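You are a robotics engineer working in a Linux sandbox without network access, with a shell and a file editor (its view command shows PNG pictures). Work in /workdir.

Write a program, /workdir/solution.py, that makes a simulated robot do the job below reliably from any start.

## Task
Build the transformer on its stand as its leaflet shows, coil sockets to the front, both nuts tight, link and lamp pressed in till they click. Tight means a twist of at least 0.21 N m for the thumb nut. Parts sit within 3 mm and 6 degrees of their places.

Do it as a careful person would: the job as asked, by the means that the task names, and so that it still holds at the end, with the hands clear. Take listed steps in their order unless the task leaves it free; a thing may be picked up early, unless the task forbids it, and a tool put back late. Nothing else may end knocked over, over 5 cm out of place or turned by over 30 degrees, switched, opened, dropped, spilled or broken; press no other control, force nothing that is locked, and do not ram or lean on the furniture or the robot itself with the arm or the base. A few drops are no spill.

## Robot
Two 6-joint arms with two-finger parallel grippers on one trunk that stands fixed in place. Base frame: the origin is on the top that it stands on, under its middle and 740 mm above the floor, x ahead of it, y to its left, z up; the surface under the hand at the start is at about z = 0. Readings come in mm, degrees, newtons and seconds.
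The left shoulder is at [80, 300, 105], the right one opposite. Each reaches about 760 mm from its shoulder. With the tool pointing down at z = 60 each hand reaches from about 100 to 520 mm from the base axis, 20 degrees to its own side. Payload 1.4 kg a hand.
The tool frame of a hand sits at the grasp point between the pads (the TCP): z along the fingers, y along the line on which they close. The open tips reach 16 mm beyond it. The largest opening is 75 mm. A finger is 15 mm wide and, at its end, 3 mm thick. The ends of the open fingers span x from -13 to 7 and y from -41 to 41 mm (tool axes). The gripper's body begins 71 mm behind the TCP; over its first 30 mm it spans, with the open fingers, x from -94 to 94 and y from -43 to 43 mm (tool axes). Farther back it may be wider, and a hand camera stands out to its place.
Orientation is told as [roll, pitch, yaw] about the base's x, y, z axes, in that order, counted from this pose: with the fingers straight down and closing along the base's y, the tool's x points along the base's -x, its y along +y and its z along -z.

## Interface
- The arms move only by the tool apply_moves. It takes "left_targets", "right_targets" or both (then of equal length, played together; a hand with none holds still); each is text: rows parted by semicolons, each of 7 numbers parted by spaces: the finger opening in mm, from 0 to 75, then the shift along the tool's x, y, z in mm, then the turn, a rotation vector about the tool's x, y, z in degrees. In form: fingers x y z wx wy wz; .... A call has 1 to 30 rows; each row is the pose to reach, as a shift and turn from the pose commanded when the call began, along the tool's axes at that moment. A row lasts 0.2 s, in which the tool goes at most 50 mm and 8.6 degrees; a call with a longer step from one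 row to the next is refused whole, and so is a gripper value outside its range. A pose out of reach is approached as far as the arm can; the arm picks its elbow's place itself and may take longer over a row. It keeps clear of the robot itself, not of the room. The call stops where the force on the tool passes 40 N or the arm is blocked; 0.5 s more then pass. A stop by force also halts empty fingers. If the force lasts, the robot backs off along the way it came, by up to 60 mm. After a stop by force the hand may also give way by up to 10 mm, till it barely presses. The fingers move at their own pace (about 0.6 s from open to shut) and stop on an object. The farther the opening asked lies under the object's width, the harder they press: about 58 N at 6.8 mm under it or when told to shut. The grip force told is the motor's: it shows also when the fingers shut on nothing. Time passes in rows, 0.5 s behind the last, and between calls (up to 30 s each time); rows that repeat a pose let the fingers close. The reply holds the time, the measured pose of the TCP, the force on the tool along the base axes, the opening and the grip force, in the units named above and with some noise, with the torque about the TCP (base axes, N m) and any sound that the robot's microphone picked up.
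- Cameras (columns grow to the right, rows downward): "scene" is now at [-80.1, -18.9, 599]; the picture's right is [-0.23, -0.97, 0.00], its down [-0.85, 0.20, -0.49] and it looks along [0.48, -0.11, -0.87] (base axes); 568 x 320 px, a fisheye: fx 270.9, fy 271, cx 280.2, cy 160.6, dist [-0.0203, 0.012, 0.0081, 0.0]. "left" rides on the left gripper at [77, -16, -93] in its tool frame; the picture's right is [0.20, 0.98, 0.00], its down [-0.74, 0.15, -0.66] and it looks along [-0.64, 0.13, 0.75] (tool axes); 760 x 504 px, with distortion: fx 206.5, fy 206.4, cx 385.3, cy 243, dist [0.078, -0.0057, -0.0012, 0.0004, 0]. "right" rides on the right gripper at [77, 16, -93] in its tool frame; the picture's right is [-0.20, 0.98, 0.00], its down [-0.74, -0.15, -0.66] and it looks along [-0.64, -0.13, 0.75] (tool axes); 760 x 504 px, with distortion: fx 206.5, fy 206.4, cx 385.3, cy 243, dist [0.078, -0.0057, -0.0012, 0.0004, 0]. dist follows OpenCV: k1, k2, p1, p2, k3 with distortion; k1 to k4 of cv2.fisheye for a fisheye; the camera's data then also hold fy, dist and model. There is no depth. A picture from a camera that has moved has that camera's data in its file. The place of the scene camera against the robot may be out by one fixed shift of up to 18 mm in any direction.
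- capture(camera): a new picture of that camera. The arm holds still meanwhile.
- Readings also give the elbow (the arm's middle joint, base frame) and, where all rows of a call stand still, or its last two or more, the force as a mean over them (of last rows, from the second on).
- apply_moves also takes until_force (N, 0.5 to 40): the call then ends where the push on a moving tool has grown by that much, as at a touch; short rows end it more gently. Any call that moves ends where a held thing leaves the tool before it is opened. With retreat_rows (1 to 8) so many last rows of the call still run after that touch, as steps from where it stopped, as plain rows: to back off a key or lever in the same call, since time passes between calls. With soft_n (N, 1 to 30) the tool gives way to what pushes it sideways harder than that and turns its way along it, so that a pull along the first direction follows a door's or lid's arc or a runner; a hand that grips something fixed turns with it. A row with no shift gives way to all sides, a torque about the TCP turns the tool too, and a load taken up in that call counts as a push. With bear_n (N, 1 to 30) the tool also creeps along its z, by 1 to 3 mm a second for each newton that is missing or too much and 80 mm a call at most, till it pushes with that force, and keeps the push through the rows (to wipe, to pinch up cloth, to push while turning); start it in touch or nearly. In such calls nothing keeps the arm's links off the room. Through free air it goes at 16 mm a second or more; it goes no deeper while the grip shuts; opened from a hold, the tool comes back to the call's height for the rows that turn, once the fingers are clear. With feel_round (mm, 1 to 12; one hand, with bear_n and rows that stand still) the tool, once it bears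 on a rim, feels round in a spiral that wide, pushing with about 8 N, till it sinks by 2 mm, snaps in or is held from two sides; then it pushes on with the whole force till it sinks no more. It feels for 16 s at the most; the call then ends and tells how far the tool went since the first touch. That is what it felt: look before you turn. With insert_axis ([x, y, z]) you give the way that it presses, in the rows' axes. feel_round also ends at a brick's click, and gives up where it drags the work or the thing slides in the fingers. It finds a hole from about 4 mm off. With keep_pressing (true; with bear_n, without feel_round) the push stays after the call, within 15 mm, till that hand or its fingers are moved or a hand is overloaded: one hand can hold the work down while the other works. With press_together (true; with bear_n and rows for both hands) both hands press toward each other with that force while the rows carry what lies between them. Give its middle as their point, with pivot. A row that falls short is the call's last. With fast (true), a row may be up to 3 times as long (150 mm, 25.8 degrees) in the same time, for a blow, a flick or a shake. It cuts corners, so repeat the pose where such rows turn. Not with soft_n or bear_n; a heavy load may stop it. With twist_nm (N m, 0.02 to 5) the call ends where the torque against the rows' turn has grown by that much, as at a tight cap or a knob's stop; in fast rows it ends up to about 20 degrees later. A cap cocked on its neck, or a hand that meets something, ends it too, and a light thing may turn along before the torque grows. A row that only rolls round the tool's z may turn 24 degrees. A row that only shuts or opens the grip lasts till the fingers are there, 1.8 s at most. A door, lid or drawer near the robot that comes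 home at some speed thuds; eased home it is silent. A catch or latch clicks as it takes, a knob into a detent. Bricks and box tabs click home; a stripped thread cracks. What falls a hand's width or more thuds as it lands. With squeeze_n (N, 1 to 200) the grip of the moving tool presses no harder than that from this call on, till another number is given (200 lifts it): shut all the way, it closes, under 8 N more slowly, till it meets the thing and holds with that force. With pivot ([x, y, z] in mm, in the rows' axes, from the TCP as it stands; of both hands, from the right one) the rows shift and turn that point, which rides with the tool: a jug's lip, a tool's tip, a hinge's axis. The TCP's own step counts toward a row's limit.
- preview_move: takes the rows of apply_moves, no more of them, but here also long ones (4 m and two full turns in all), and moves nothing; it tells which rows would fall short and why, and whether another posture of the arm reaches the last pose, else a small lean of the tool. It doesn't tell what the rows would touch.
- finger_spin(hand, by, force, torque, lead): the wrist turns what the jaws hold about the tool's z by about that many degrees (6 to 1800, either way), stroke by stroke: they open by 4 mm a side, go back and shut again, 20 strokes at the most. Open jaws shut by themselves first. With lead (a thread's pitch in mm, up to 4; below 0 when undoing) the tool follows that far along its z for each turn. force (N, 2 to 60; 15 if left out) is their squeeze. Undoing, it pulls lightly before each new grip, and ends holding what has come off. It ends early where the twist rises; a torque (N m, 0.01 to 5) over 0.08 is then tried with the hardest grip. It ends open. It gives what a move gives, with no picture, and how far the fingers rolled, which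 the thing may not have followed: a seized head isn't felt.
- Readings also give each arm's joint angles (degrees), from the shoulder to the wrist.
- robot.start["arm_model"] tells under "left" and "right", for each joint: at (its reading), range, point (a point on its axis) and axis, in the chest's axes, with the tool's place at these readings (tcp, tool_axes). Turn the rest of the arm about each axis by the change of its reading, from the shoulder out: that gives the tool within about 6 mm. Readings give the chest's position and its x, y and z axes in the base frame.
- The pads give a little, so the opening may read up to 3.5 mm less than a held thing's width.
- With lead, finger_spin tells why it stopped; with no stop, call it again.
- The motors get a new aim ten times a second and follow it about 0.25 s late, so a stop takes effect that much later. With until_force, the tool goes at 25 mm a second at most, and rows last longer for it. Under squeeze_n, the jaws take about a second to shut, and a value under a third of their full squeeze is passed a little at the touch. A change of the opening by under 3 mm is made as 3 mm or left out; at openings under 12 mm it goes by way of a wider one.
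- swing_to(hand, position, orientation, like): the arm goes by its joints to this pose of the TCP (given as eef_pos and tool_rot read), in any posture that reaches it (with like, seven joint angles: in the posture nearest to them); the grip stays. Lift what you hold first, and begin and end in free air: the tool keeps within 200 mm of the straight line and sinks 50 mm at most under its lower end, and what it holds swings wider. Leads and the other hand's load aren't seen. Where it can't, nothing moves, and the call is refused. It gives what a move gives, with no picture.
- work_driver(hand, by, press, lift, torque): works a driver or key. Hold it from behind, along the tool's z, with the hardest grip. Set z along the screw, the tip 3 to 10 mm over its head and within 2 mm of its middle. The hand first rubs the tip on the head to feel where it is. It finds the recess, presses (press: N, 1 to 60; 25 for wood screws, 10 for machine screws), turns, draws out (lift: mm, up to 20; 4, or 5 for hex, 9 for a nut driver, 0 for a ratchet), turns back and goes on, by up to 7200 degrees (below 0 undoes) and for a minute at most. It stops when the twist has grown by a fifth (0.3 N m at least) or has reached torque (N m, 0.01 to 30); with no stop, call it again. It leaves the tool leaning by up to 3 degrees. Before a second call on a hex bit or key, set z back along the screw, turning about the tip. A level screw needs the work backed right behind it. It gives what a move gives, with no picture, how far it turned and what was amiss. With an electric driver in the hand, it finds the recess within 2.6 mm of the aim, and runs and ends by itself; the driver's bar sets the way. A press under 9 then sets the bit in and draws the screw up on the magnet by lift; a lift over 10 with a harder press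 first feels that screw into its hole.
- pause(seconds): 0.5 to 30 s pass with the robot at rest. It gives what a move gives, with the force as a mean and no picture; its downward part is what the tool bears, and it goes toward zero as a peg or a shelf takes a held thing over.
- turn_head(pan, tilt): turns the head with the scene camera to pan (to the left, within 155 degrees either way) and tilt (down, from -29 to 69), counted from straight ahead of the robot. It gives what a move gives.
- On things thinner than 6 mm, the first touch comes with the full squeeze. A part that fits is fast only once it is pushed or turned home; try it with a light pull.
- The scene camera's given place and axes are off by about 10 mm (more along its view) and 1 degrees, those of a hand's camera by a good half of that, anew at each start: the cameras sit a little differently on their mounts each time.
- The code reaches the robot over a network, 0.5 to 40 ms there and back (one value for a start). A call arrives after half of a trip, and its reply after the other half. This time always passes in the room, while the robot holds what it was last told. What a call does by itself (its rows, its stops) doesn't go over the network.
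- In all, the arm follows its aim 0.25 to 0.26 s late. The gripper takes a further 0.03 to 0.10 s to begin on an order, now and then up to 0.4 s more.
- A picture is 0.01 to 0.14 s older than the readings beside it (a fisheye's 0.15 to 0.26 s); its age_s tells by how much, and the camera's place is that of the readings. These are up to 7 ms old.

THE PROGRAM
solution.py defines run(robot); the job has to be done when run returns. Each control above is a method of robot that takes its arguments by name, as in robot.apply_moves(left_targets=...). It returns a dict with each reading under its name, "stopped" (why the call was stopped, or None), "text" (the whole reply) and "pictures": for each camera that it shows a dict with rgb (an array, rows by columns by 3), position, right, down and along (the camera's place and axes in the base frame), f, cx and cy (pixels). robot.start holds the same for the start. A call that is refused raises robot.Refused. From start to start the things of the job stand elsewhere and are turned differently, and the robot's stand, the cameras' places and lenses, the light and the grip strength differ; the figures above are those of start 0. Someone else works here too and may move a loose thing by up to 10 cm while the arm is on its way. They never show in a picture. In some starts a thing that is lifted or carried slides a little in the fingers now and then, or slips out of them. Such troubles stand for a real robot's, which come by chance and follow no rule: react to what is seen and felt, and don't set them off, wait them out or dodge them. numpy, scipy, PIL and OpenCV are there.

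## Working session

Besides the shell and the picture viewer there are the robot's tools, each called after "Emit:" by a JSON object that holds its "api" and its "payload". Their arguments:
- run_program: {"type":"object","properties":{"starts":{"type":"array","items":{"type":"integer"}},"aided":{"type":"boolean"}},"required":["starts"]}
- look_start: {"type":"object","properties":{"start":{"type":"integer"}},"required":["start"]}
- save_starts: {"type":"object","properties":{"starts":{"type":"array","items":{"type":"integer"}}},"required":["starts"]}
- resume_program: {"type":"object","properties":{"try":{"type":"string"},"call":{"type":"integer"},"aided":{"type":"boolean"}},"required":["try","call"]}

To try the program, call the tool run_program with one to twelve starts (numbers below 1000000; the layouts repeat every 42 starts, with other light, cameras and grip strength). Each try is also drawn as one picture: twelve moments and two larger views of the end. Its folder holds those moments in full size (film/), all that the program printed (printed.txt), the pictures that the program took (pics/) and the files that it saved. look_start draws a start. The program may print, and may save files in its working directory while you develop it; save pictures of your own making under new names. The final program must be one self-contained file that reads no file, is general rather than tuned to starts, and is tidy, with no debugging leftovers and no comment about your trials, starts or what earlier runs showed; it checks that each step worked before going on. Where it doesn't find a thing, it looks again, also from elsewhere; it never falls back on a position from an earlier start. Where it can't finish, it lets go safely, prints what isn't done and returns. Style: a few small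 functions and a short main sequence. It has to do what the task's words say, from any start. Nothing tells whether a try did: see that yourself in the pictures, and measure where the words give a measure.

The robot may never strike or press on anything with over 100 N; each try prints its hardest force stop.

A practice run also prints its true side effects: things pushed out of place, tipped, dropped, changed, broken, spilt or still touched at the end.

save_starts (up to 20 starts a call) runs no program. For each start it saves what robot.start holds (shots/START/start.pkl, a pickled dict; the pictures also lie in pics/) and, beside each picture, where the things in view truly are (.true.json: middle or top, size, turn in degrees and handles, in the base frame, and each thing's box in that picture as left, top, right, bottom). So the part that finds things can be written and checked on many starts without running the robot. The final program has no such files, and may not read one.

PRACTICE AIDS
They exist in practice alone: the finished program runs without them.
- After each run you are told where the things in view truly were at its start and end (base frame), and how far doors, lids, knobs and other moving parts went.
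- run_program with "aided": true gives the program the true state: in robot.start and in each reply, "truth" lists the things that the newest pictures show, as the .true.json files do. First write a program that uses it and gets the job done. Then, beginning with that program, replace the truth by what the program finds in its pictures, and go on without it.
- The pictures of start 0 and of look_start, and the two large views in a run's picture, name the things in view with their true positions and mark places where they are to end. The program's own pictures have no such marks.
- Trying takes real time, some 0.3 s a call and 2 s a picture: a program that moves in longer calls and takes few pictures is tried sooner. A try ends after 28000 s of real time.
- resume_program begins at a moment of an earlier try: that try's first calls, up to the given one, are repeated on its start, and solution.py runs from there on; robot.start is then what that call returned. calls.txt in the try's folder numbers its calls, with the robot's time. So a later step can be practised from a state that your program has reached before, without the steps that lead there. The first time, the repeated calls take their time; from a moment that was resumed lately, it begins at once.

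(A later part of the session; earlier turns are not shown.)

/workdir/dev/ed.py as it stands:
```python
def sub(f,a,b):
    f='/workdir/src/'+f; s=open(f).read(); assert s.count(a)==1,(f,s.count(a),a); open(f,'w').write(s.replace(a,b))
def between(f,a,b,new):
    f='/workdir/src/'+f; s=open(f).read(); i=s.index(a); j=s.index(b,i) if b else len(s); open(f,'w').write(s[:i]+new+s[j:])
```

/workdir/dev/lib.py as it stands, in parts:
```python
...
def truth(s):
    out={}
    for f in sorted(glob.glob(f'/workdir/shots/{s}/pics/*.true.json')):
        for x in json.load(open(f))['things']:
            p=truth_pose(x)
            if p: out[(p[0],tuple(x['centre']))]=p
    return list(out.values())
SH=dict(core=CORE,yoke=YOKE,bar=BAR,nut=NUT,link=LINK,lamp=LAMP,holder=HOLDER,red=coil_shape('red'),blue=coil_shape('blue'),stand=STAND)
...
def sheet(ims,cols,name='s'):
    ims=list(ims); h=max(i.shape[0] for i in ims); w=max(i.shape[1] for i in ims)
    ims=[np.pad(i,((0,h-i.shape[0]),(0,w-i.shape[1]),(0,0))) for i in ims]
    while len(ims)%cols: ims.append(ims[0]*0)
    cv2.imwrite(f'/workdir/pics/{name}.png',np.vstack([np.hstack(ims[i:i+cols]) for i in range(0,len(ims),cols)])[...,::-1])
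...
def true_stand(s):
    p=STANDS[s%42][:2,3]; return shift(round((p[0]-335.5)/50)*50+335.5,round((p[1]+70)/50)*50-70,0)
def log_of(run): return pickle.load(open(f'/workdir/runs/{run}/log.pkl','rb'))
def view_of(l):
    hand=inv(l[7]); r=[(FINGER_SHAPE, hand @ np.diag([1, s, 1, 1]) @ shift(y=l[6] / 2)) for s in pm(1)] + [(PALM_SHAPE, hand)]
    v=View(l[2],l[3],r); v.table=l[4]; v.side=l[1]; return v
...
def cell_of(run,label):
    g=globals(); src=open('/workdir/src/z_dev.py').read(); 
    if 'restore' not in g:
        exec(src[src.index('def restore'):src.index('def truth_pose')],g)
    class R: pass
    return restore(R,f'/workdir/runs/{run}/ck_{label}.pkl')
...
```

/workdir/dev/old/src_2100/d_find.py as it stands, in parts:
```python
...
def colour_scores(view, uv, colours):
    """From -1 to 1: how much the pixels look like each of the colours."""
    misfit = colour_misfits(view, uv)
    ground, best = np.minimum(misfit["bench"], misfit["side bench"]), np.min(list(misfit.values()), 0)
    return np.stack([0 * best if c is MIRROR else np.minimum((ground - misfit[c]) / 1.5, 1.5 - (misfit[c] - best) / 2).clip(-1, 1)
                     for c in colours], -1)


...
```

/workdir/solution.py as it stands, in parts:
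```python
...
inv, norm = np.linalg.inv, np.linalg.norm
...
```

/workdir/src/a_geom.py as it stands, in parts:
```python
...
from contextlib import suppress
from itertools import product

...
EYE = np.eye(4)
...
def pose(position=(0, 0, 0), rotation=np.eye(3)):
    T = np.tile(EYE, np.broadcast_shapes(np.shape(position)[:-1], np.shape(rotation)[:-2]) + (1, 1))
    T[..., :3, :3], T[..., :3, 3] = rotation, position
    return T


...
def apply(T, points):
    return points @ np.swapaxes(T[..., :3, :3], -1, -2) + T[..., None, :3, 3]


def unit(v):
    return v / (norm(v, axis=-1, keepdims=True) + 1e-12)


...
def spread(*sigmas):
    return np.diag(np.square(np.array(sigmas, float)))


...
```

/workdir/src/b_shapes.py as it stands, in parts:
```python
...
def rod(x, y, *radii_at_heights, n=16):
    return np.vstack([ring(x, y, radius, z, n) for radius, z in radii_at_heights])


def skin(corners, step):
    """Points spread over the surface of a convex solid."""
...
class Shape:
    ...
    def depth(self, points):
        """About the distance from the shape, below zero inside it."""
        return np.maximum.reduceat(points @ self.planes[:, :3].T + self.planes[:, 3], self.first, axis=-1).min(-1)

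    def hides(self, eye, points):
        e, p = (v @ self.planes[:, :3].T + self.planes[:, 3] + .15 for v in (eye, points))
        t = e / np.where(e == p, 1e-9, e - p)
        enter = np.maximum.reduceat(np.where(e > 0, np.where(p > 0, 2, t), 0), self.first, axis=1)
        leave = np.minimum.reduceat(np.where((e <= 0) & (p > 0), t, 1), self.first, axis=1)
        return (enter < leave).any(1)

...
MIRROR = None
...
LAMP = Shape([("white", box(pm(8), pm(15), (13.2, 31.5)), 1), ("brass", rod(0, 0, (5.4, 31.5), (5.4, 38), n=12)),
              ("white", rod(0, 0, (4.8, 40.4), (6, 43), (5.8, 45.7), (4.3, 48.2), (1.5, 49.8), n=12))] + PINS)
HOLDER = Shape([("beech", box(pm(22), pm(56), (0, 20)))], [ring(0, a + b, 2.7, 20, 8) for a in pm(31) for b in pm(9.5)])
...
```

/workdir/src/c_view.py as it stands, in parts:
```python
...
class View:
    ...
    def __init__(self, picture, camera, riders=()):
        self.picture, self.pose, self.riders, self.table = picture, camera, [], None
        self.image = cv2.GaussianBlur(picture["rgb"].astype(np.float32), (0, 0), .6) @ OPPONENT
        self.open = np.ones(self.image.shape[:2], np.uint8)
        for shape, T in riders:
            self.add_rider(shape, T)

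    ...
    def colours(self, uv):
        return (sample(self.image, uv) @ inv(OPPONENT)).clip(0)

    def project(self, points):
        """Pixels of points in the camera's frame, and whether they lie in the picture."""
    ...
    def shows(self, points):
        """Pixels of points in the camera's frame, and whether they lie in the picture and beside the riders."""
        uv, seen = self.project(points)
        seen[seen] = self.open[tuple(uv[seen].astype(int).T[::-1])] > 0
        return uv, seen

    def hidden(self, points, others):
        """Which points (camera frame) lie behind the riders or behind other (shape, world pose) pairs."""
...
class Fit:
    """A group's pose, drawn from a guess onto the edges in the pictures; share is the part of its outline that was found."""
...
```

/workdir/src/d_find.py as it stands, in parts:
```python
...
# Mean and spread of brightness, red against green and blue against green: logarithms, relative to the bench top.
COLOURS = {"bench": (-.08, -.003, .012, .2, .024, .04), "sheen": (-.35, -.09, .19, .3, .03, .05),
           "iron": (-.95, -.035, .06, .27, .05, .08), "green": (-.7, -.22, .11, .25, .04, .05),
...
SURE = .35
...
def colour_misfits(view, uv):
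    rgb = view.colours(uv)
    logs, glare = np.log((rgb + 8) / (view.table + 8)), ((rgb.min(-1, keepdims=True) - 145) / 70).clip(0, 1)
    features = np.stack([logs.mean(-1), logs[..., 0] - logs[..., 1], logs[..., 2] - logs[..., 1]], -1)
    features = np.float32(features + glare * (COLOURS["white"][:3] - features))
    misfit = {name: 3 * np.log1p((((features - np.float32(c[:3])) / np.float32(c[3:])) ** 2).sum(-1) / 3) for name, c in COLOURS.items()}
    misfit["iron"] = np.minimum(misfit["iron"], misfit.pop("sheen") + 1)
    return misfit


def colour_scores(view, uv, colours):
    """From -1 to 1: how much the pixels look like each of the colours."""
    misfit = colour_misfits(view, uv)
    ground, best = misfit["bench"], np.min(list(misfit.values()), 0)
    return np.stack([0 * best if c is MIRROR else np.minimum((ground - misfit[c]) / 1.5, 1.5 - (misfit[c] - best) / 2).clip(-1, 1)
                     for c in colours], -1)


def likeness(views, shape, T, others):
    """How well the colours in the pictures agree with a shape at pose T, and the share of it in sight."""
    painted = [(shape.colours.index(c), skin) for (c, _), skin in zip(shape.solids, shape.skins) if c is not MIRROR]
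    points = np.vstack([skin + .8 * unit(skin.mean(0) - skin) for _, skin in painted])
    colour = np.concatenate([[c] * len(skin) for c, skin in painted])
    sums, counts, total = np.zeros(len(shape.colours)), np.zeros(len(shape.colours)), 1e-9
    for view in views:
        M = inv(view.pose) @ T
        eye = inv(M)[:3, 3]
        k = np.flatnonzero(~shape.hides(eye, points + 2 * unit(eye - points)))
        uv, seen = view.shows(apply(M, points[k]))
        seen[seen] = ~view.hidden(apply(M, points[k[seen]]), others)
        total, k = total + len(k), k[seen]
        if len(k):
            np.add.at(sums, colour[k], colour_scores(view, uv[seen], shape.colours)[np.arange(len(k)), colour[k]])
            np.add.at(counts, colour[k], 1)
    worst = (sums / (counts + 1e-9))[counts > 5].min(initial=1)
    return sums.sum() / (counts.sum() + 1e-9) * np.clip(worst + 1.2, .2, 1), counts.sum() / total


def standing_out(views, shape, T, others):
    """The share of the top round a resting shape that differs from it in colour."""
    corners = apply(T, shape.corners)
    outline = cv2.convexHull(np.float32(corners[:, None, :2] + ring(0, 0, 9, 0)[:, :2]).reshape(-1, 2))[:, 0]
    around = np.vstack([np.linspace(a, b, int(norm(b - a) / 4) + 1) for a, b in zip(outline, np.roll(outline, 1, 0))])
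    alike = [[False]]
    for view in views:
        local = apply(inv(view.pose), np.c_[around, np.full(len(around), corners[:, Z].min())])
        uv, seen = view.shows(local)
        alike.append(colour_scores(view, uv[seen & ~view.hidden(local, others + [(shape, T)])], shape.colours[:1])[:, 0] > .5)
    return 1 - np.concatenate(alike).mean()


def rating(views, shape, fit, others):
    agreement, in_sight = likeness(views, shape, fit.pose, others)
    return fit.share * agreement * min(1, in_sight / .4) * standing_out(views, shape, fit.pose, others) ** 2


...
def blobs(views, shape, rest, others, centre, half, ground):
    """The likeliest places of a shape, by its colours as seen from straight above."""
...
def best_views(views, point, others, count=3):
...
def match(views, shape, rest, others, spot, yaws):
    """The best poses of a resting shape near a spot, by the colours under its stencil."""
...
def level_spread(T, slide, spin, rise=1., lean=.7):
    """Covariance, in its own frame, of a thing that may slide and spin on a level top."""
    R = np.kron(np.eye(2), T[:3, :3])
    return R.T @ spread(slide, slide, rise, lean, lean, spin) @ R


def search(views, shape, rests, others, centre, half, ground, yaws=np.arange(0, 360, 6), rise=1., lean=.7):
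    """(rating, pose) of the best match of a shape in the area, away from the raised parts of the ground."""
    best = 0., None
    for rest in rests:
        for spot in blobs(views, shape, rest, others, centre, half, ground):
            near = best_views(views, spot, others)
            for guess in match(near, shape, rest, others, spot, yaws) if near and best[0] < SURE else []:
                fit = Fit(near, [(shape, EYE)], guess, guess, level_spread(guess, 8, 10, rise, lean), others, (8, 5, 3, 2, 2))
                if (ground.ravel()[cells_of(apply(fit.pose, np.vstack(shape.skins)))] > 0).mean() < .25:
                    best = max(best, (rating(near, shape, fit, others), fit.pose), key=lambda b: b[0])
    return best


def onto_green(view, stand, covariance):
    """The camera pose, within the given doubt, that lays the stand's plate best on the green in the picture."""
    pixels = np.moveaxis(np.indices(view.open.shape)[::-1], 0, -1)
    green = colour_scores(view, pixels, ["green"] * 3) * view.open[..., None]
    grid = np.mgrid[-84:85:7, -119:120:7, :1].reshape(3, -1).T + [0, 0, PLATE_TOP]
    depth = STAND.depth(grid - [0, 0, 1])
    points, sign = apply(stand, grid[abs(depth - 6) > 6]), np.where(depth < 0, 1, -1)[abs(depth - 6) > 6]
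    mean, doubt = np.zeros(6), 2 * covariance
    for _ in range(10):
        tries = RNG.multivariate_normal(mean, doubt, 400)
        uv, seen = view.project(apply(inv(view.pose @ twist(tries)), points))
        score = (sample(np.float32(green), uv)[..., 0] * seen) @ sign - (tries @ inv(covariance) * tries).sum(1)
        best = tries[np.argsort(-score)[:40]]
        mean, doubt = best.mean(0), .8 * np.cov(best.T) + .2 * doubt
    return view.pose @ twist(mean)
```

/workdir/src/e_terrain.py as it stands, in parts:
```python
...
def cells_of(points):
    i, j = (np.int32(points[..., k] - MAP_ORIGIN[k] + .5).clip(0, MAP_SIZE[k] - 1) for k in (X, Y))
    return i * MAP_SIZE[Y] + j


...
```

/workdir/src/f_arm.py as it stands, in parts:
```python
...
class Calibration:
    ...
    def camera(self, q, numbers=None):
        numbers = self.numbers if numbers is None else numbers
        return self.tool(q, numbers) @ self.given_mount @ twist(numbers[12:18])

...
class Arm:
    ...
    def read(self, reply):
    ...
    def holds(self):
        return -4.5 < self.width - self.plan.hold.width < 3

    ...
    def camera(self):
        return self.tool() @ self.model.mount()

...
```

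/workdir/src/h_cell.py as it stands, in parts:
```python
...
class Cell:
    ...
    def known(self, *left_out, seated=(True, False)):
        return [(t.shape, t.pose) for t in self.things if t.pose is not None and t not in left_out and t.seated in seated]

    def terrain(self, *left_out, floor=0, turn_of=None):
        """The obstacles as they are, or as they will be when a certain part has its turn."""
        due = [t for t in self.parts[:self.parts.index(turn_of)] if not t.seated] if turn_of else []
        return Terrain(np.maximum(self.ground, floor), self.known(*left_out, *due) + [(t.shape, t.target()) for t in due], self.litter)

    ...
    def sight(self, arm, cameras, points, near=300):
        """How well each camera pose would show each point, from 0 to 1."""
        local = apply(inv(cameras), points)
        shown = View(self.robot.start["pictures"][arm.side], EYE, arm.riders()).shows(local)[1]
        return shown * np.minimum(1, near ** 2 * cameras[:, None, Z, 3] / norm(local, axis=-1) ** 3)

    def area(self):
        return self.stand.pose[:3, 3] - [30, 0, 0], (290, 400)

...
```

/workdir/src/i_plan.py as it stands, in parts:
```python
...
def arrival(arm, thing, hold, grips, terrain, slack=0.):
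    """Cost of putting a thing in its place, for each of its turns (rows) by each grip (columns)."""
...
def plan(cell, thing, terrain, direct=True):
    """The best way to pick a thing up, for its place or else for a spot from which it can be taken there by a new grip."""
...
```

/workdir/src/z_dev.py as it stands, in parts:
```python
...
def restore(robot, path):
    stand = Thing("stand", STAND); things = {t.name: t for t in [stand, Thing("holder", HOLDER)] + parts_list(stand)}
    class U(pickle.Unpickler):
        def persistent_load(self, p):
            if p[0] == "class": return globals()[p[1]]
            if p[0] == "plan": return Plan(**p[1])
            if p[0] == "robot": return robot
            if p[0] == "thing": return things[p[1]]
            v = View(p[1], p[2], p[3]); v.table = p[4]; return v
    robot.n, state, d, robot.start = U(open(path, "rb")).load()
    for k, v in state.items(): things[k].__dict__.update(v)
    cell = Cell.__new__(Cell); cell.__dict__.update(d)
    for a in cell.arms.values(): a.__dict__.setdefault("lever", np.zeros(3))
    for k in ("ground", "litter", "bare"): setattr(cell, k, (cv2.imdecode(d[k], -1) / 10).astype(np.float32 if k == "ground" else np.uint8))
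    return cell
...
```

View /workdir/pics/s.png

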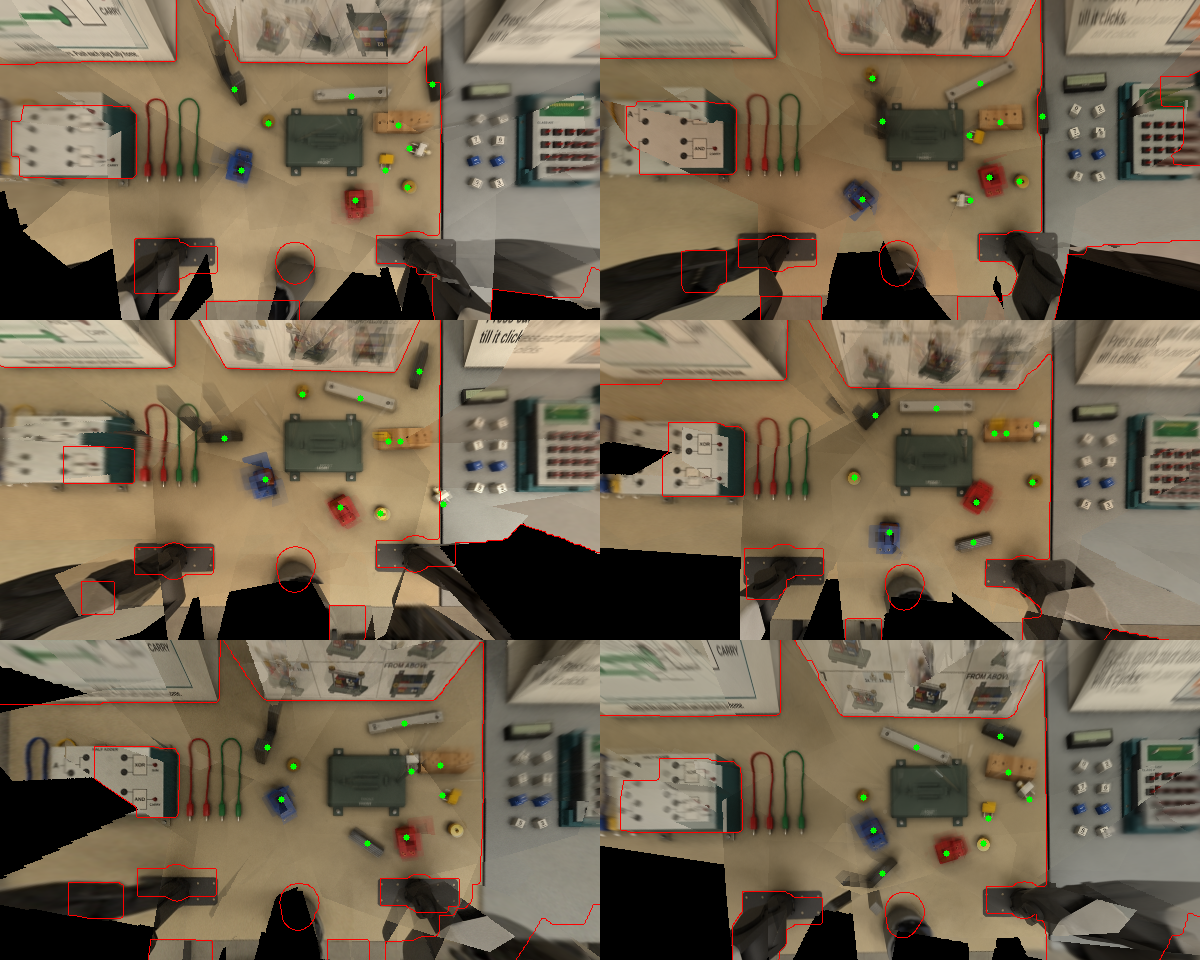

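```bash
cd /workdir; export OMP_NUM_THREADS=1 OPENBLAS_NUM_THREADS=1; cat > /tmp/e3.py <<'E'
exec(open('/workdir/dev/ed.py').read())
sub('d_find.py','"sheen": (-.35, -.09, .19, .3, .03, .05),','"side bench": (0, -.11, .21, .2, .022, .03), "sheen": (-.35, -.09, .19, .3, .03, .05),')
sub('d_find.py','''ground, best = misfit["bench"], np.min''','''ground, best = np.minimum(misfit["bench"], misfit["side bench"]), np.min''')
E
python /tmp/e3.py;  (python -m cProfile -o /tmp/p.prof dev/y8.py 020_start{0,3,4,5,7,9} > /tmp/a.txt 2>&1) & (python dev/y8.py 020_start{11,15,18,36,40} > /tmp/b.txt); wait; cat /tmp/a.txt /tmp/b.txt; python -c "
import pstats; pstats.Stats('/tmp/p.prof').sort_stats('tottime').print_stats(18)" | tail -24 | cut -c1-150
```

```text
020_start0|hold 0.66  |core 0.54  |red  0.68  |blue 0.71  |yoke 0.77  |clam 0.46  |left 0.55  |righ 0.56  |link 0.60  |lamp 0.26  
020_start3|hold 0.50  |core 0.11 BAD399|red  0.59  |blue 0.67  |yoke 0.62  |clam 0.57  |left 0.53  |righ 0.44  |link 0.54  |lamp 0.34  
020_start4|hold 0.44  |core 0.49 BAD3|red  0.66  |blue 0.50  |yoke 0.29 BAD424|clam 0.52  |left 0.64  |righ 0.47  |link 0.74  |lamp 0.13  
020_start5|hold 0.34  |core 0.37  |red  0.72  |blue 0.79  |yoke 0.52  |clam 0.40  |left 0.53  |righ 0.50  |link 0.82  |lamp 0.16  
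020_start7|hold 0.58  |core 0.69  |red  0.57  |blue 0.72  |yoke 0.45  |clam 0.39  |left 0.57  |righ 0.65  |link 0.69  |lamp 0.25  
020_start9|hold 0.68  |core 0.54  |red  0.63  |blue 0.61  |yoke 0.54  |clam 0.49  |left 0.52  |righ 0.66  |link 0.69  |lamp 0.23  
020_start11|hold 0.36  |core 0.52  |red  0.66  |blue 0.62  |yoke 0.76  |clam 0.34  |left 0.61  |righ 0.61  |link 0.69  |lamp 0.36  
020_start15|hold 0.46  |core 0.62  |red  0.56  |blue 0.64  |yoke 0.73  |clam 0.55  |left 0.61  |righ 0.57  |link 0.71  |lamp 0.31  
020_start18|hold 0.67  |core 0.50  |red  0.51  |blue 0.67  |yoke 0.16 BAD453|clam 0.62  |left 0.63  |righ 0.35 BAD429|link 0.51  |lamp 0.46  
020_start36|hold 0.37 ?|core 0.67  |red  0.57  |blue 0.66  |yoke 0.68  |clam 0.62  |left 0.67  |righ 0.53  |link 0.78  |lamp 0.27  
020_start40|hold 0.39  |core 0.51  |red  0.58  |blue 0.59  |yoke 0.80  |clam 0.46  |left 0.54  |righ 0.48  |link 0.77  |lamp 0.38  
   Ordered by: internal time
   List reduced from 2645 to 18 due to restriction <18>

   ncalls  tottime  percall  cumtime  percall filename:lineno(function)
    25716   66.184    0.003   66.184    0.003 {matchTemplate}
  1018147   44.123    0.000   44.123    0.000 {method 'reduce' of 'numpy.ufunc' objects}
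   238211   19.669    0.000   19.669    0.000 {method 'reduceat' of 'numpy.ufunc' objects}
     7535   16.331    0.002   41.642    0.006 /workdir/src/d_find.py:26(colour_misfits)
   201065   14.686    0.000   42.563    0.000 /workdir/src/b_shapes.py:68(depth)
   538860    8.870    0.000   10.048    0.000 /workdir/src/a_geom.py:55(apply)
    12750    5.151    0.000    5.151    0.000 {remap}
    22269    4.764    0.000    9.436    0.000 /workdir/src/c_view.py:40(project)
     1236    3.098    0.003   58.932    0.048 /workdir/src/d_find.py:102(scores)
       91    2.321    0.026   53.862    0.592 /workdir/src/g_things.py:11(__init__)
     5215    1.706    0.000    5.860    0.001 /workdir/src/c_view.py:86(nearest_edges)
    25716    1.598    0.000    7.729    0.000 /workdir/src/d_find.py:114(stencil)
   111198    1.535    0.000    2.235    0.000 /workdir/src/d_find.py:90(draw)
     5929    1.522    0.000    8.747    0.001 /workdir/src/c_view.py:56(shows)
    18573    1.328    0.000    2.492    0.000 /workdir/src/b_shapes.py:72(hides)
```

```bash
cd /workdir; export OMP_NUM_THREADS=1 OPENBLAS_NUM_THREADS=1; cat > /tmp/e3.py <<'E'
exec(open('/workdir/dev/ed.py').read())
sub('a_geom.py','from itertools','from copy import copy\nfrom itertools')
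sub('c_view.py','self.picture, self.pose, self.riders, self.table = picture, camera, [], None','self.picture, self.pose, self.riders, self.table, self.ruled_out = picture, camera, [], None, []')
sub('d_find.py','''misfit.pop("sheen") + 1)
    return misfit
''','''misfit.pop("sheen") + 1)
    return {name: values + 99 * (name in view.ruled_out) for name, values in misfit.items()}
''')
between('d_find.py','def search(','def onto_green','''def ruling_out(view, colour):
    view = copy(view)
    view.ruled_out = [colour]
    return view


def search(views, shape, rests, others, centre, half, ground, yaws=np.arange(0, 360, 6), rise=1., lean=.7):
    """(rating, pose) of the best match of a shape in the area, away from the raised parts of the ground."""
    best, readings = (0., None), [views]
    if shape.colours[0] in ("iron", "steel", "white"):
        readings.append([ruling_out(view, "side bench") for view in views])
    for views, rest in product(readings, rests):
        for spot in blobs(views, shape, rest, others, centre, half, ground):
            near = best_views(views, spot, others)
            for guess in match(near, shape, rest, others, spot, yaws) if near else []:
                fit = Fit(near, [(shape, EYE)], guess, guess, level_spread(guess, 8, 10, rise, lean), others, (8, 5, 3, 2, 2))
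                if (ground.ravel()[cells_of(apply(fit.pose, np.vstack(shape.skins)))] > 0).mean() < .25:
                    best = max(best, (rating(near, shape, fit, others), fit.pose), key=lambda b: b[0])
            if best[0] > SURE:
                return best
    return best


''')
E
python /tmp/e3.py;  (python dev/y8.py 020_start{3,4,5} > /tmp/a.txt 2>&1) & (python dev/y8.py 020_start{18,9,0} > /tmp/b.txt); wait; cat /tmp/a.txt /tmp/b.txt; cat > /tmp/t.py <<'E'
exec(open('/workdir/dev/lib.py').read())
P=[]
for s in range(42):
    S=true_stand(s)
    for k,T in truth(s): P.append((s,k,*(apply(T,SH[k].middle[None])[0]-S[:3,3])))
A=np.array([p[2:] for p in P]); print(A.min(0),A.max(0))
for k in SH:
    B=np.array([p[2:] for p in P if p[1]==k])
    if len(B): print(k,len(B),B.min(0).round(),B.max(0).round())
E
python /tmp/t.py
```

```text
020_start3|hold 0.50  |core 0.11 BAD399|red  0.59  |blue 0.67  |yoke 0.62  |clam 0.57  |left 0.53  |righ 0.44  |link 0.54  |lamp 0.35  
020_start4|hold 0.44  |core 0.49 BAD3|red  0.66  |blue 0.50  |yoke 0.29 BAD424|clam 0.52  |left 0.64  |righ 0.47  |link 0.74  |lamp 0.13  
020_start5|hold 0.34  |core 0.37  |red  0.72  |blue 0.79  |yoke 0.52  |clam 0.40  |left 0.53  |righ 0.50  |link 0.82  |lamp 0.16  
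020_start18|hold 0.67  |core 0.50  |red  0.51  |blue 0.67  |yoke 0.65  |clam 0.62  |left 0.63  |righ 0.35 BAD429|link 0.51  |lamp 0.46  
020_start9|hold 0.68  |core 0.54  |red  0.63  |blue 0.61  |yoke 0.54  |clam 0.49  |left 0.52  |righ 0.66  |link 0.69  |lamp 0.23  
020_start0|hold 0.66  |core 0.54  |red  0.68  |blue 0.71  |yoke 0.77  |clam 0.46  |left 0.55  |righ 0.56  |link 0.60  |lamp 0.26  
[-249.42 -295.1     6.  ] [212.48 299.    35.  ]
core 42 [-230.  -18.   35.] [146. 299.  35.]
yoke 42 [-198. -293.   10.] [192. 143.  10.]
bar 42 [-222. -141.    6.] [158. 181.   6.]
nut 82 [-214. -258.    8.] [146. 250.   8.]
link 42 [-112. -218.    6.] [ 146. -127.   24.]
lamp 41 [-249. -295.    8.] [212. 164.  10.]
holder 39 [ -76. -216.   10.] [ 146. -160.   10.]
red 41 [-174. -171.   23.] [-24. -16.  23.]
blue 42 [-200.   53.   23.] [-32. 217.  23.]
```

```bash
cd /workdir; export OMP_NUM_THREADS=1 OPENBLAS_NUM_THREADS=1; sed -i 's/(290, 400)/(290, 340)/' src/h_cell.py; cat > dev/z17.py <<'E'
A=__import__('sys').argv[1:]; __import__('sys').argv[1:]=[]
exec(open('/workdir/dev/y8.py').read())
ims=[]
for r in A:
    c=cell_of(r,'survey'); L=log_of(r); V=[]
    for l in L:
        if l[0]=='plan': break
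        if l[0]=='look' and l[8]:
            v=view_of(l); v.pose=c.arms[l[1]].model.camera(l[5]) if 0 else l[3]; V.append(v)
    t=c.parts[-1]; T=t.pose; o=c.known(t); near=best_views(V,T[:3,3],o)
    f=Fit(near,[(LAMP,EYE)],T,T,level_spread(T,8,10),o,(3,2,2))
    print(r,'share %.2f like %s out %.2f rating %.2f'%(f.share,np.round(likeness(near,LAMP,f.pose,o),2),standing_out(near,LAMP,f.pose,o),rating(near,LAMP,f,o)),[l[2] for l in L if l[0]=='find' and l[1]=='lamp'][:5])
    for v in near[:2]:
        u=v.project(apply(inv(v.pose)@T,LAMP.middle[None]))[0][0].astype(int); im=np.pad(v.picture['rgb'],((50,50),(50,50),(0,0)))[u[1]:u[1]+100,u[0]:u[0]+100]; ims.append(cv2.resize(im,None,fx=2,fy=2,interpolation=cv2.INTER_CUBIC))
sheet(ims,6)
E
python dev/z17.py 020_start{0,3,4,5,7,9,11,15,18,36,40}; grep -h "^find" runs/020_*/notes.txt | awk '{k=$2; if($3 ~ /^[a-z]/) {k=$2 $3; r=$4} else r=$3; a[k]=a[k] " " r} END{for(k in a) print k, a[k]}'
```

```text
020_start0 share 0.81 like [0.41 1.  ] out 0.99 rating 0.32 [np.float64(0.27), np.float64(0.32)]
020_start3 share 0.66 like [0.65 1.  ] out 1.00 rating 0.43 [np.float64(0.34), np.float64(0.44)]
020_start4 share 0.64 like [0.35 0.9 ] out 1.00 rating 0.22 [np.float64(0.27), np.float64(0.28)]
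020_start5 share 0.61 like [0.2 0.8] out 0.97 rating 0.11 [np.float64(0.16), np.float64(0.19), np.float64(0.21), 0, 0.0]
020_start7 share 0.67 like [0.43 1.  ] out 1.00 rating 0.29 [np.float64(0.26), np.float64(0.26), np.float64(0.28)]
020_start9 share 0.72 like [0.4  0.78] out 1.00 rating 0.29 [np.float64(0.18), np.float64(0.24), np.float64(0.31)]
020_start11 share 0.71 like [0.52 1.  ] out 1.00 rating 0.37 [np.float64(0.37)]
020_start15 share 0.68 like [0.57 0.91] out 1.00 rating 0.38 [np.float64(0.32), np.float64(0.4)]
020_start18 share 0.77 like [0.56 0.9 ] out 1.00 rating 0.43 [np.float64(0.45)]
020_start36 share 0.66 like [0.5  0.95] out 1.00 rating 0.33 [np.float64(0.27), np.float64(0.32)]
020_start40 share 0.76 like [0.62 0.94] out 1.00 rating 0.47 [np.float64(0.38)]
core  0.47 0.51 0.6 0.52 0.18 0.23 0.62 0 0.57 0.6 0.51 0.43 0.37 0.69 0.54
rightnut  0.56 0.6 0.55 0.35 0.5 0.47 0.64 0.48 0 0.49 0.5 0.6 0 0.0 0.0 0.0 0.52 0.67
yoke  0.75 0.68 0.72 0.05 0.18 0.0 0.0 0.0 0.0 0.0 0.0 0 0.1 0.0 0.0 0.1 0.07 0.08 0.08 0.08 0.08 0.08 0.11 0 0.02 0.03 0.04 0.21 0.16 0.13 0.13 0.13 0.13 0.13 0.13 0 0.17 0.03 0.57 0.59 0.61 0.28 0.27 0.14 0.14 0.14 0.14 0.14 0.14 0 0.12 0.02 0.08 0.17 0.27 0.11 0.64 0 0.73 0.5 0.49 0.49 0.47
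leftnut  0.55 0.61 0.61 0.64 0.54 0.67 0.55 0.54 0.52 0.54 0.52 0 0.65
clampbar  0.44 0.33 0.28 0.56 0.57 0 0.37 0.56 0.61 0.61 0.46 0.48 0.43 0.5
link  0.6 0.69 0.69 0.56 0.54 0 0.64 0.54 0.74 0.77 0.64 0.7 0.7
holder  0.66 0.36 0.46 0.67 0.51 0.37 0.44 0.39 0.34 0.24 0.24 0.58 0.71
lamp  0.27 0.32 0.37 0.32 0.4 0.45 0.34 0.44 0.27 0.32 0.27 0.28 0.38 0.16 0.19 0.21 0 0.0 0.0 0.0 0.24 0.0 0.05 0.03 0.0 0.0 0.0 0.0 0 0.0 0.0 0.0 0.0 0.06 0.13 0.25 0.0 0.0 0.0 0.0 0 0.0 0.0 0.0 0.0 0.17 0.0 0.04 0.06 0.06 0.0 0.0 0.26 0.26 0.28 0.18 0.24 0.31
bluecoil  0.64 0.58 0.64 0.67 0.66 0.67 0.5 0 0.62 0.59 0.78 0.72 0.61 0 0.58
redcoil  0.66 0.68 0.51 0.52 0.58 0 0.73 0.54 0 0.71 0.64 0 0.59 0.58 0.72 0.56 0.64
```

View /workdir/pics/s.png

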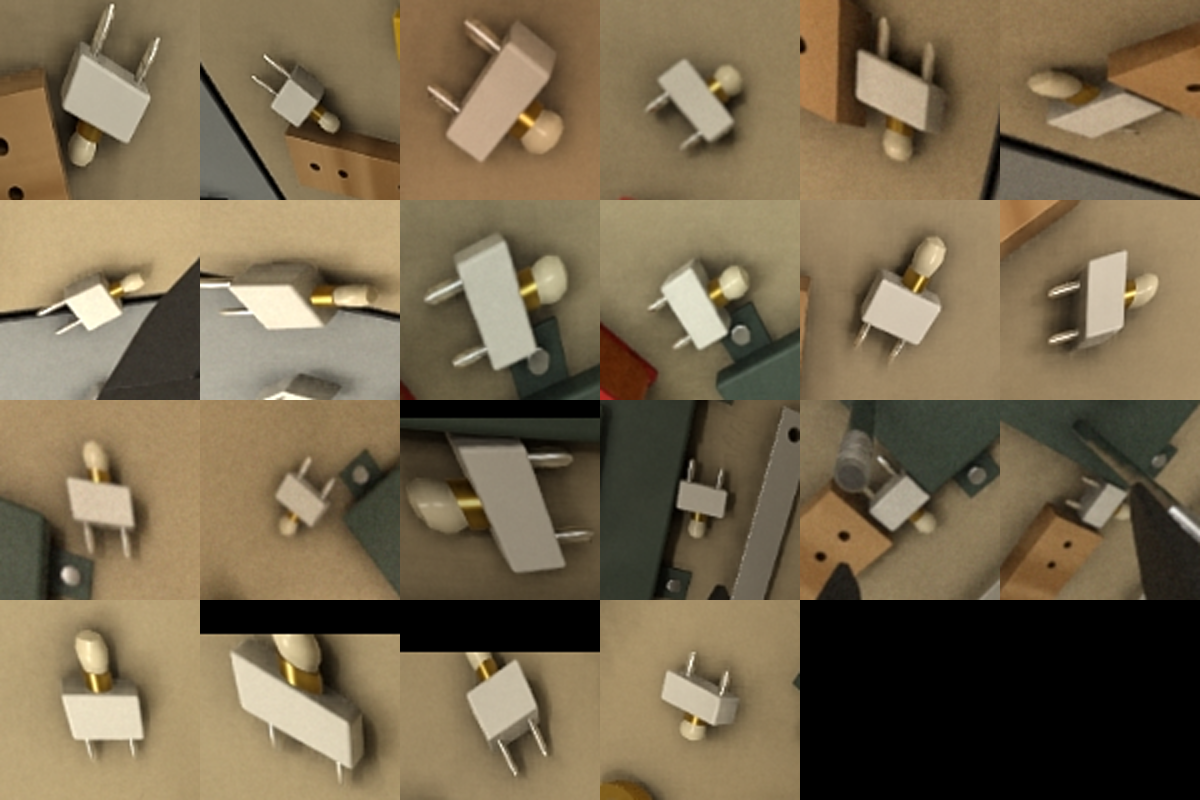

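```bash
cd /workdir; export OMP_NUM_THREADS=1 OPENBLAS_NUM_THREADS=1; cat > /tmp/e3.py <<'E'
exec(open('/workdir/dev/ed.py').read())
sub('b_shapes.py','("white", rod(0, 0, (4.8, 40.4)','(MIRROR, rod(0, 0, (4.8, 40.4)')
between('d_find.py','def likeness(','def standing_out','''def likeness(views, shape, T, others):
    """How well the colours in the pictures agree with a shape at pose T, and the share of it in sight. Lit faces count most."""
    painted = [(shape.colours.index(c), skin) for (c, _), skin in zip(shape.solids, shape.skins) if c is not MIRROR]
    points = np.vstack([skin + .8 * unit(skin.mean(0) - skin) for _, skin in painted])
    colour = np.concatenate([[c] * len(skin) for c, skin in painted])
    weights = np.where(shape.depth(points + 2 * T[Z, :3]) > 0, 1, .3)
    sums, counts, total = np.zeros(len(shape.colours)), np.zeros(len(shape.colours)), 1e-9
    for view in views:
        M = inv(view.pose) @ T
        eye = inv(M)[:3, 3]
        k = np.flatnonzero(~shape.hides(eye, points + 2 * unit(eye - points)))
        uv, seen = view.shows(apply(M, points[k]))
        seen[seen] = ~view.hidden(apply(M, points[k[seen]]), others)
        total, k = total + weights[k].sum(), k[seen]
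        if len(k):
            np.add.at(sums, colour[k], weights[k] * colour_scores(view, uv[seen], shape.colours)[np.arange(len(k)), colour[k]])
            np.add.at(counts, colour[k], weights[k])
    worst = (sums / (counts + 1e-9))[counts > 3].min(initial=1)
    return sums.sum() / (counts.sum() + 1e-9) * np.clip(worst + 1.2, .2, 1), counts.sum() / total


''')
E
python /tmp/e3.py; python dev/z17.py 020_start{0,3,4,5,7,9,11,15,18,36,40} | cut -c1-75 & (python dev/y8.py 020_start{4,5,9,11,3} > /tmp/b.txt); wait; cat /tmp/b.txt
```

```text
020_start0 share 0.81 like [0.77 1.  ] out 0.99 rating 0.60 [np.float64(0.2
020_start3 share 0.66 like [0.88 1.  ] out 1.00 rating 0.58 [np.float64(0.3
020_start4 share 0.64 like [0.69 0.95] out 1.00 rating 0.44 [np.float64(0.2
020_start5 share 0.61 like [0.46 0.81] out 0.97 rating 0.27 [np.float64(0.1
020_start7 share 0.67 like [0.76 1.  ] out 1.00 rating 0.51 [np.float64(0.2
020_start9 share 0.72 like [0.72 0.78] out 1.00 rating 0.52 [np.float64(0.1
020_start11 share 0.71 like [0.8 1. ] out 1.00 rating 0.56 [np.float64(0.37
020_start15 share 0.68 like [0.73 0.96] out 1.00 rating 0.49 [np.float64(0.
020_start18 share 0.77 like [0.76 0.91] out 1.00 rating 0.59 [np.float64(0.
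020_start36 share 0.66 like [0.77 1.  ] out 1.00 rating 0.51 [np.float64(0.
020_start40 share 0.76 like [0.8  0.99] out 1.00 rating 0.61 [np.float64(0.
020_start4|hold 0.40  |core 0.47 BAD3|red  0.66  |blue 0.50  |yoke 0.25 BAD5|clam 0.52  |left 0.64  |righ 0.49  |link 0.73  |lamp 0.35  
020_start5|hold 0.30  |core 0.35  |red  0.73  |blue 0.79  |yoke 0.53  |clam 0.40  |left 0.54  |righ 0.48  |link 0.82  |lamp 0.34  
020_start9|hold 0.68  |core 0.53  |red  0.63  |blue 0.61  |yoke 0.54  |clam 0.49  |left 0.55  |righ 0.67  |link 0.70  |lamp 0.49  
020_start11|hold 0.32  |core 0.50  |red  0.66  |blue 0.63  |yoke 0.74  |clam 0.53  |left 0.63  |righ 0.63  |link 0.68  |lamp 0.55  
020_start3|hold 0.51  |core 0.13 BAD434|red  0.59  |blue 0.67  |yoke 0.62  |clam 0.57  |left 0.57  |righ 0.48  |link 0.56  |lamp 0.50  
```

```bash
cd /workdir; export OMP_NUM_THREADS=1 OPENBLAS_NUM_THREADS=1; python - <<'E'
exec(open('/workdir/dev/ed.py').read())
sub('z_dev.py','''a.__dict__.setdefault("lever", np.zeros(3))''','''
        a.__dict__.setdefault("troubles", []); a.__dict__.setdefault("grip_doubt", spread(1, 1, 1, 1, 1, 1))
        if np.ndim(a.load) == 0: a.load = np.array([0, 0, a.load])''')
E
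cat > dev/z18.py <<'E'
exec(open('/workdir/dev/lib.py').read())
import os
def note(*a):
    if a[0]=='plan': print('  ',*a[1:])
for r in sys.argv[1:]:
    ck='tight' if os.path.exists(f'/workdir/runs/{r}/ck_tight.pkl') else 'survey'
    c=cell_of(r,ck); print(r,ck,c.stand.pose[:2,3],list(c.arms))
    for t in c.parts[-2:]:
        ter=c.terrain(t,turn_of=t)
        for a in c.arms.values():
            h=t.holds[0]; t0=time.time(); put=arrival(a,t,h,h.grips,ter).min(0); tilt=np.degrees(np.arccos(-h.grips[:,2,2]))
            print('  ',t.name,a.side,{int(round(k)):float(put[abs(tilt-k)<1].min().round()) for k in np.arange(30,91,7.5) if (abs(tilt-k)<1).any()},round(time.time()-t0,2))
        if t.pose is not None: t0=time.time(); plan(c,t,ter); print('   t',round(time.time()-t0,1))
E
python dev/z18.py 020_start{36,7,18,3} > /tmp/a.txt & python dev/z18.py 020_start{40,11,9,15} > /tmp/b.txt; wait; cat /tmp/a.txt /tmp/b.txt
```

```text
020_start36 tight [ 346.07 -285.87] ['right']
   link right {30: inf, 38: inf, 45: inf, 52: inf, 60: inf, 68: inf, 75: inf, 82: inf, 90: inf} 0.05
   link inf right 0 [  0.     1.     0.     0.71   0.     0.71 -12.02   0.    13.98] 0.0 True
   t 3.4
   lamp right {45: inf, 52: inf, 60: inf, 68: inf, 75: inf, 82: inf, 90: inf} 0.01
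   lamp 513.0 right 0 [ -0.    -1.     0.     0.92   0.     0.38 -11.55   0.    17.72] 0.0 False
   t 3.2
020_start7 tight [ 334.34 -283.87] ['right']
   link right {30: inf, 38: inf, 45: inf, 52: inf, 60: inf, 68: inf, 75: inf, 82: inf, 90: inf} 0.02
   link 517.0 right 0 [  0.     1.     0.     0.79   0.     0.61 -13.49   0.    15.65] 0.0 False
   t 2.3
   lamp right {45: inf, 52: inf, 60: inf, 68: inf, 75: inf, 82: inf, 90: inf} 0.01
   lamp 513.0 right 0 [  0.    -1.     0.     0.99   0.    -0.13 -16.85   0.    24.72] 0.0 False
   t 2.4
020_start18 tight [ 345.85 -164.71] ['right', 'left']
   link right {30: inf, 38: 43.0, 45: 16.0, 52: 24.0, 60: inf, 68: inf, 75: 29.0, 82: inf, 90: inf} 0.04
   link left {30: 18.0, 38: 17.0, 45: 17.0, 52: 17.0, 60: 19.0, 68: 22.0, 75: 23.0, 82: inf, 90: inf} 0.05
   link 39.0 right 0 [  0.     1.    -0.     0.97  -0.    -0.26 -14.01   0.    29.75] 0.0 True
   t 0.9
   lamp right {45: inf, 52: inf, 60: inf, 68: inf, 75: inf, 82: inf, 90: inf} 0.01
   lamp left {45: inf, 52: inf, 60: 79.0, 68: 52.0, 75: inf, 82: inf, 90: inf} 0.01
   lamp 66.0 right 0 [ 0.    1.    0.   -0.92  0.   -0.38 11.55  0.   27.28] 0.0 False
   t 4.3
020_start3 tight [359.56 -60.9 ] ['right', 'left']
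   link right {30: inf, 38: 42.0, 45: 13.0, 52: 15.0, 60: 16.0, 68: 17.0, 75: 19.0, 82: inf, 90: inf} 0.03
   link left {30: 27.0, 38: 25.0, 45: 13.0, 52: 15.0, 60: 17.0, 68: 18.0, 75: 20.0, 82: inf, 90: inf} 0.03
   link 26.0 right 0 [  0.     1.    -0.     0.87  -0.    -0.5  -12.56   0.    33.25] 0.0 True
   t 0.6
   lamp right {45: inf, 52: 16.0, 60: 20.0, 68: 21.0, 75: 22.0, 82: inf, 90: inf} 0.01
   lamp left {45: 21.0, 52: 15.0, 60: 16.0, 68: 17.0, 75: 20.0, 82: inf, 90: inf} 0.01
   lamp 32.0 left 0 [  0.    -1.     0.     0.71   0.    -0.71 -10.25   0.    32.75] 0.0 True
   t 0.5
020_start40 tight [ 325.91 -163.47] ['right', 'left']
   link right {30: inf, 38: 43.0, 45: 16.0, 52: 24.0, 60: inf, 68: inf, 75: 29.0, 82: inf, 90: inf} 0.05
   link left {30: 18.0, 38: 17.0, 45: 17.0, 52: 16.0, 60: 17.0, 68: 18.0, 75: 22.0, 82: inf, 90: inf} 0.06
   link 29.0 right 0 [  0.     1.    -0.     0.71  -0.    -0.71 -10.25   0.    36.25] 0.0 True
   t 1.0
   lamp right {45: inf, 52: inf, 60: inf, 68: inf, 75: inf, 82: inf, 90: inf} 0.01
   lamp left {45: 62.0, 52: inf, 60: 62.0, 68: 35.0, 75: 39.0, 82: inf, 90: inf} 0.02
   lamp 51.0 left 0 [ 0.    1.    0.   -0.92  0.   -0.38 11.55  0.   27.28] 0.0 False
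   t 6.0
020_start11 survey [ 292.86 -121.2 ] ['right', 'left']
   link right {30: 17.0, 38: 21.0, 45: 14.0, 52: 15.0, 60: 16.0, 68: 18.0, 75: 22.0, 82: inf, 90: inf} 0.05
   link left {30: 15.0, 38: 16.0, 45: 16.0, 52: 20.0, 60: 25.0, 68: 29.0, 75: 28.0, 82: inf, 90: inf} 0.05
   link 44.0 right 0 [  0.     1.     0.     0.71   0.    -0.71 -12.02   0.    38.02] 0.0 True
   t 0.8
   lamp right {45: inf, 52: inf, 60: inf, 68: inf, 75: inf, 82: inf, 90: inf} 0.01
   lamp left {45: inf, 52: 23.0, 60: 30.0, 68: 36.0, 75: inf, 82: inf, 90: inf} 0.01
   lamp 50.0 left 0 [ 0.    1.    0.   -0.79  0.   -0.61  9.92  0.   30.11] 0.0 False
   t 5.4
020_start9 tight [345.46 -58.97] ['right', 'left']
   link right {30: 22.0, 38: 20.0, 45: 14.0, 52: 15.0, 60: 17.0, 68: 18.0, 75: 19.0, 82: inf, 90: inf} 0.05
   link left {30: 21.0, 38: 21.0, 45: 13.0, 52: 15.0, 60: 17.0, 68: 18.0, 75: 19.0, 82: inf, 90: inf} 0.05
   link 41.0 right 0 [  0.     1.     0.     0.97   0.    -0.26 -14.01   0.    29.75] 0.0 True
   t 0.7
   lamp right {45: 29.0, 52: 16.0, 60: 19.0, 68: 21.0, 75: 22.0, 82: inf, 90: inf} 0.01
   lamp left {45: 18.0, 52: 15.0, 60: 16.0, 68: 17.0, 75: 20.0, 82: inf, 90: inf} 0.01
   lamp 28.0 right 0 [  0.     1.    -0.     0.87  -0.    -0.5  -10.83   0.    28.75] 0.0 True
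   t 0.5
020_start15 survey [329.23 -75.35] ['right', 'left']
   link right {30: 23.0, 38: 21.0, 45: 14.0, 52: 15.0, 60: 16.0, 68: 17.0, 75: 20.0, 82: inf, 90: inf} 0.05
   link left {30: 19.0, 38: 19.0, 45: 14.0, 52: 16.0, 60: 19.0, 68: 21.0, 75: 20.0, 82: inf, 90: inf} 0.05
   link 26.0 right 0 [  0.     1.    -0.     0.71  -0.    -0.71 -10.25   0.    36.25] 0.0 True
   t 0.9
   lamp right {45: 31.0, 52: 15.0, 60: 18.0, 68: 19.0, 75: 22.0, 82: inf, 90: inf} 0.01
   lamp left {45: 17.0, 52: 15.0, 60: 16.0, 68: 18.0, 75: 21.0, 82: inf, 90: inf} 0.02
   lamp inf right 0 [ 0.    1.    0.    0.71  0.    0.71 -8.84  0.   13.66] 0.0 True
   t 5.7
```

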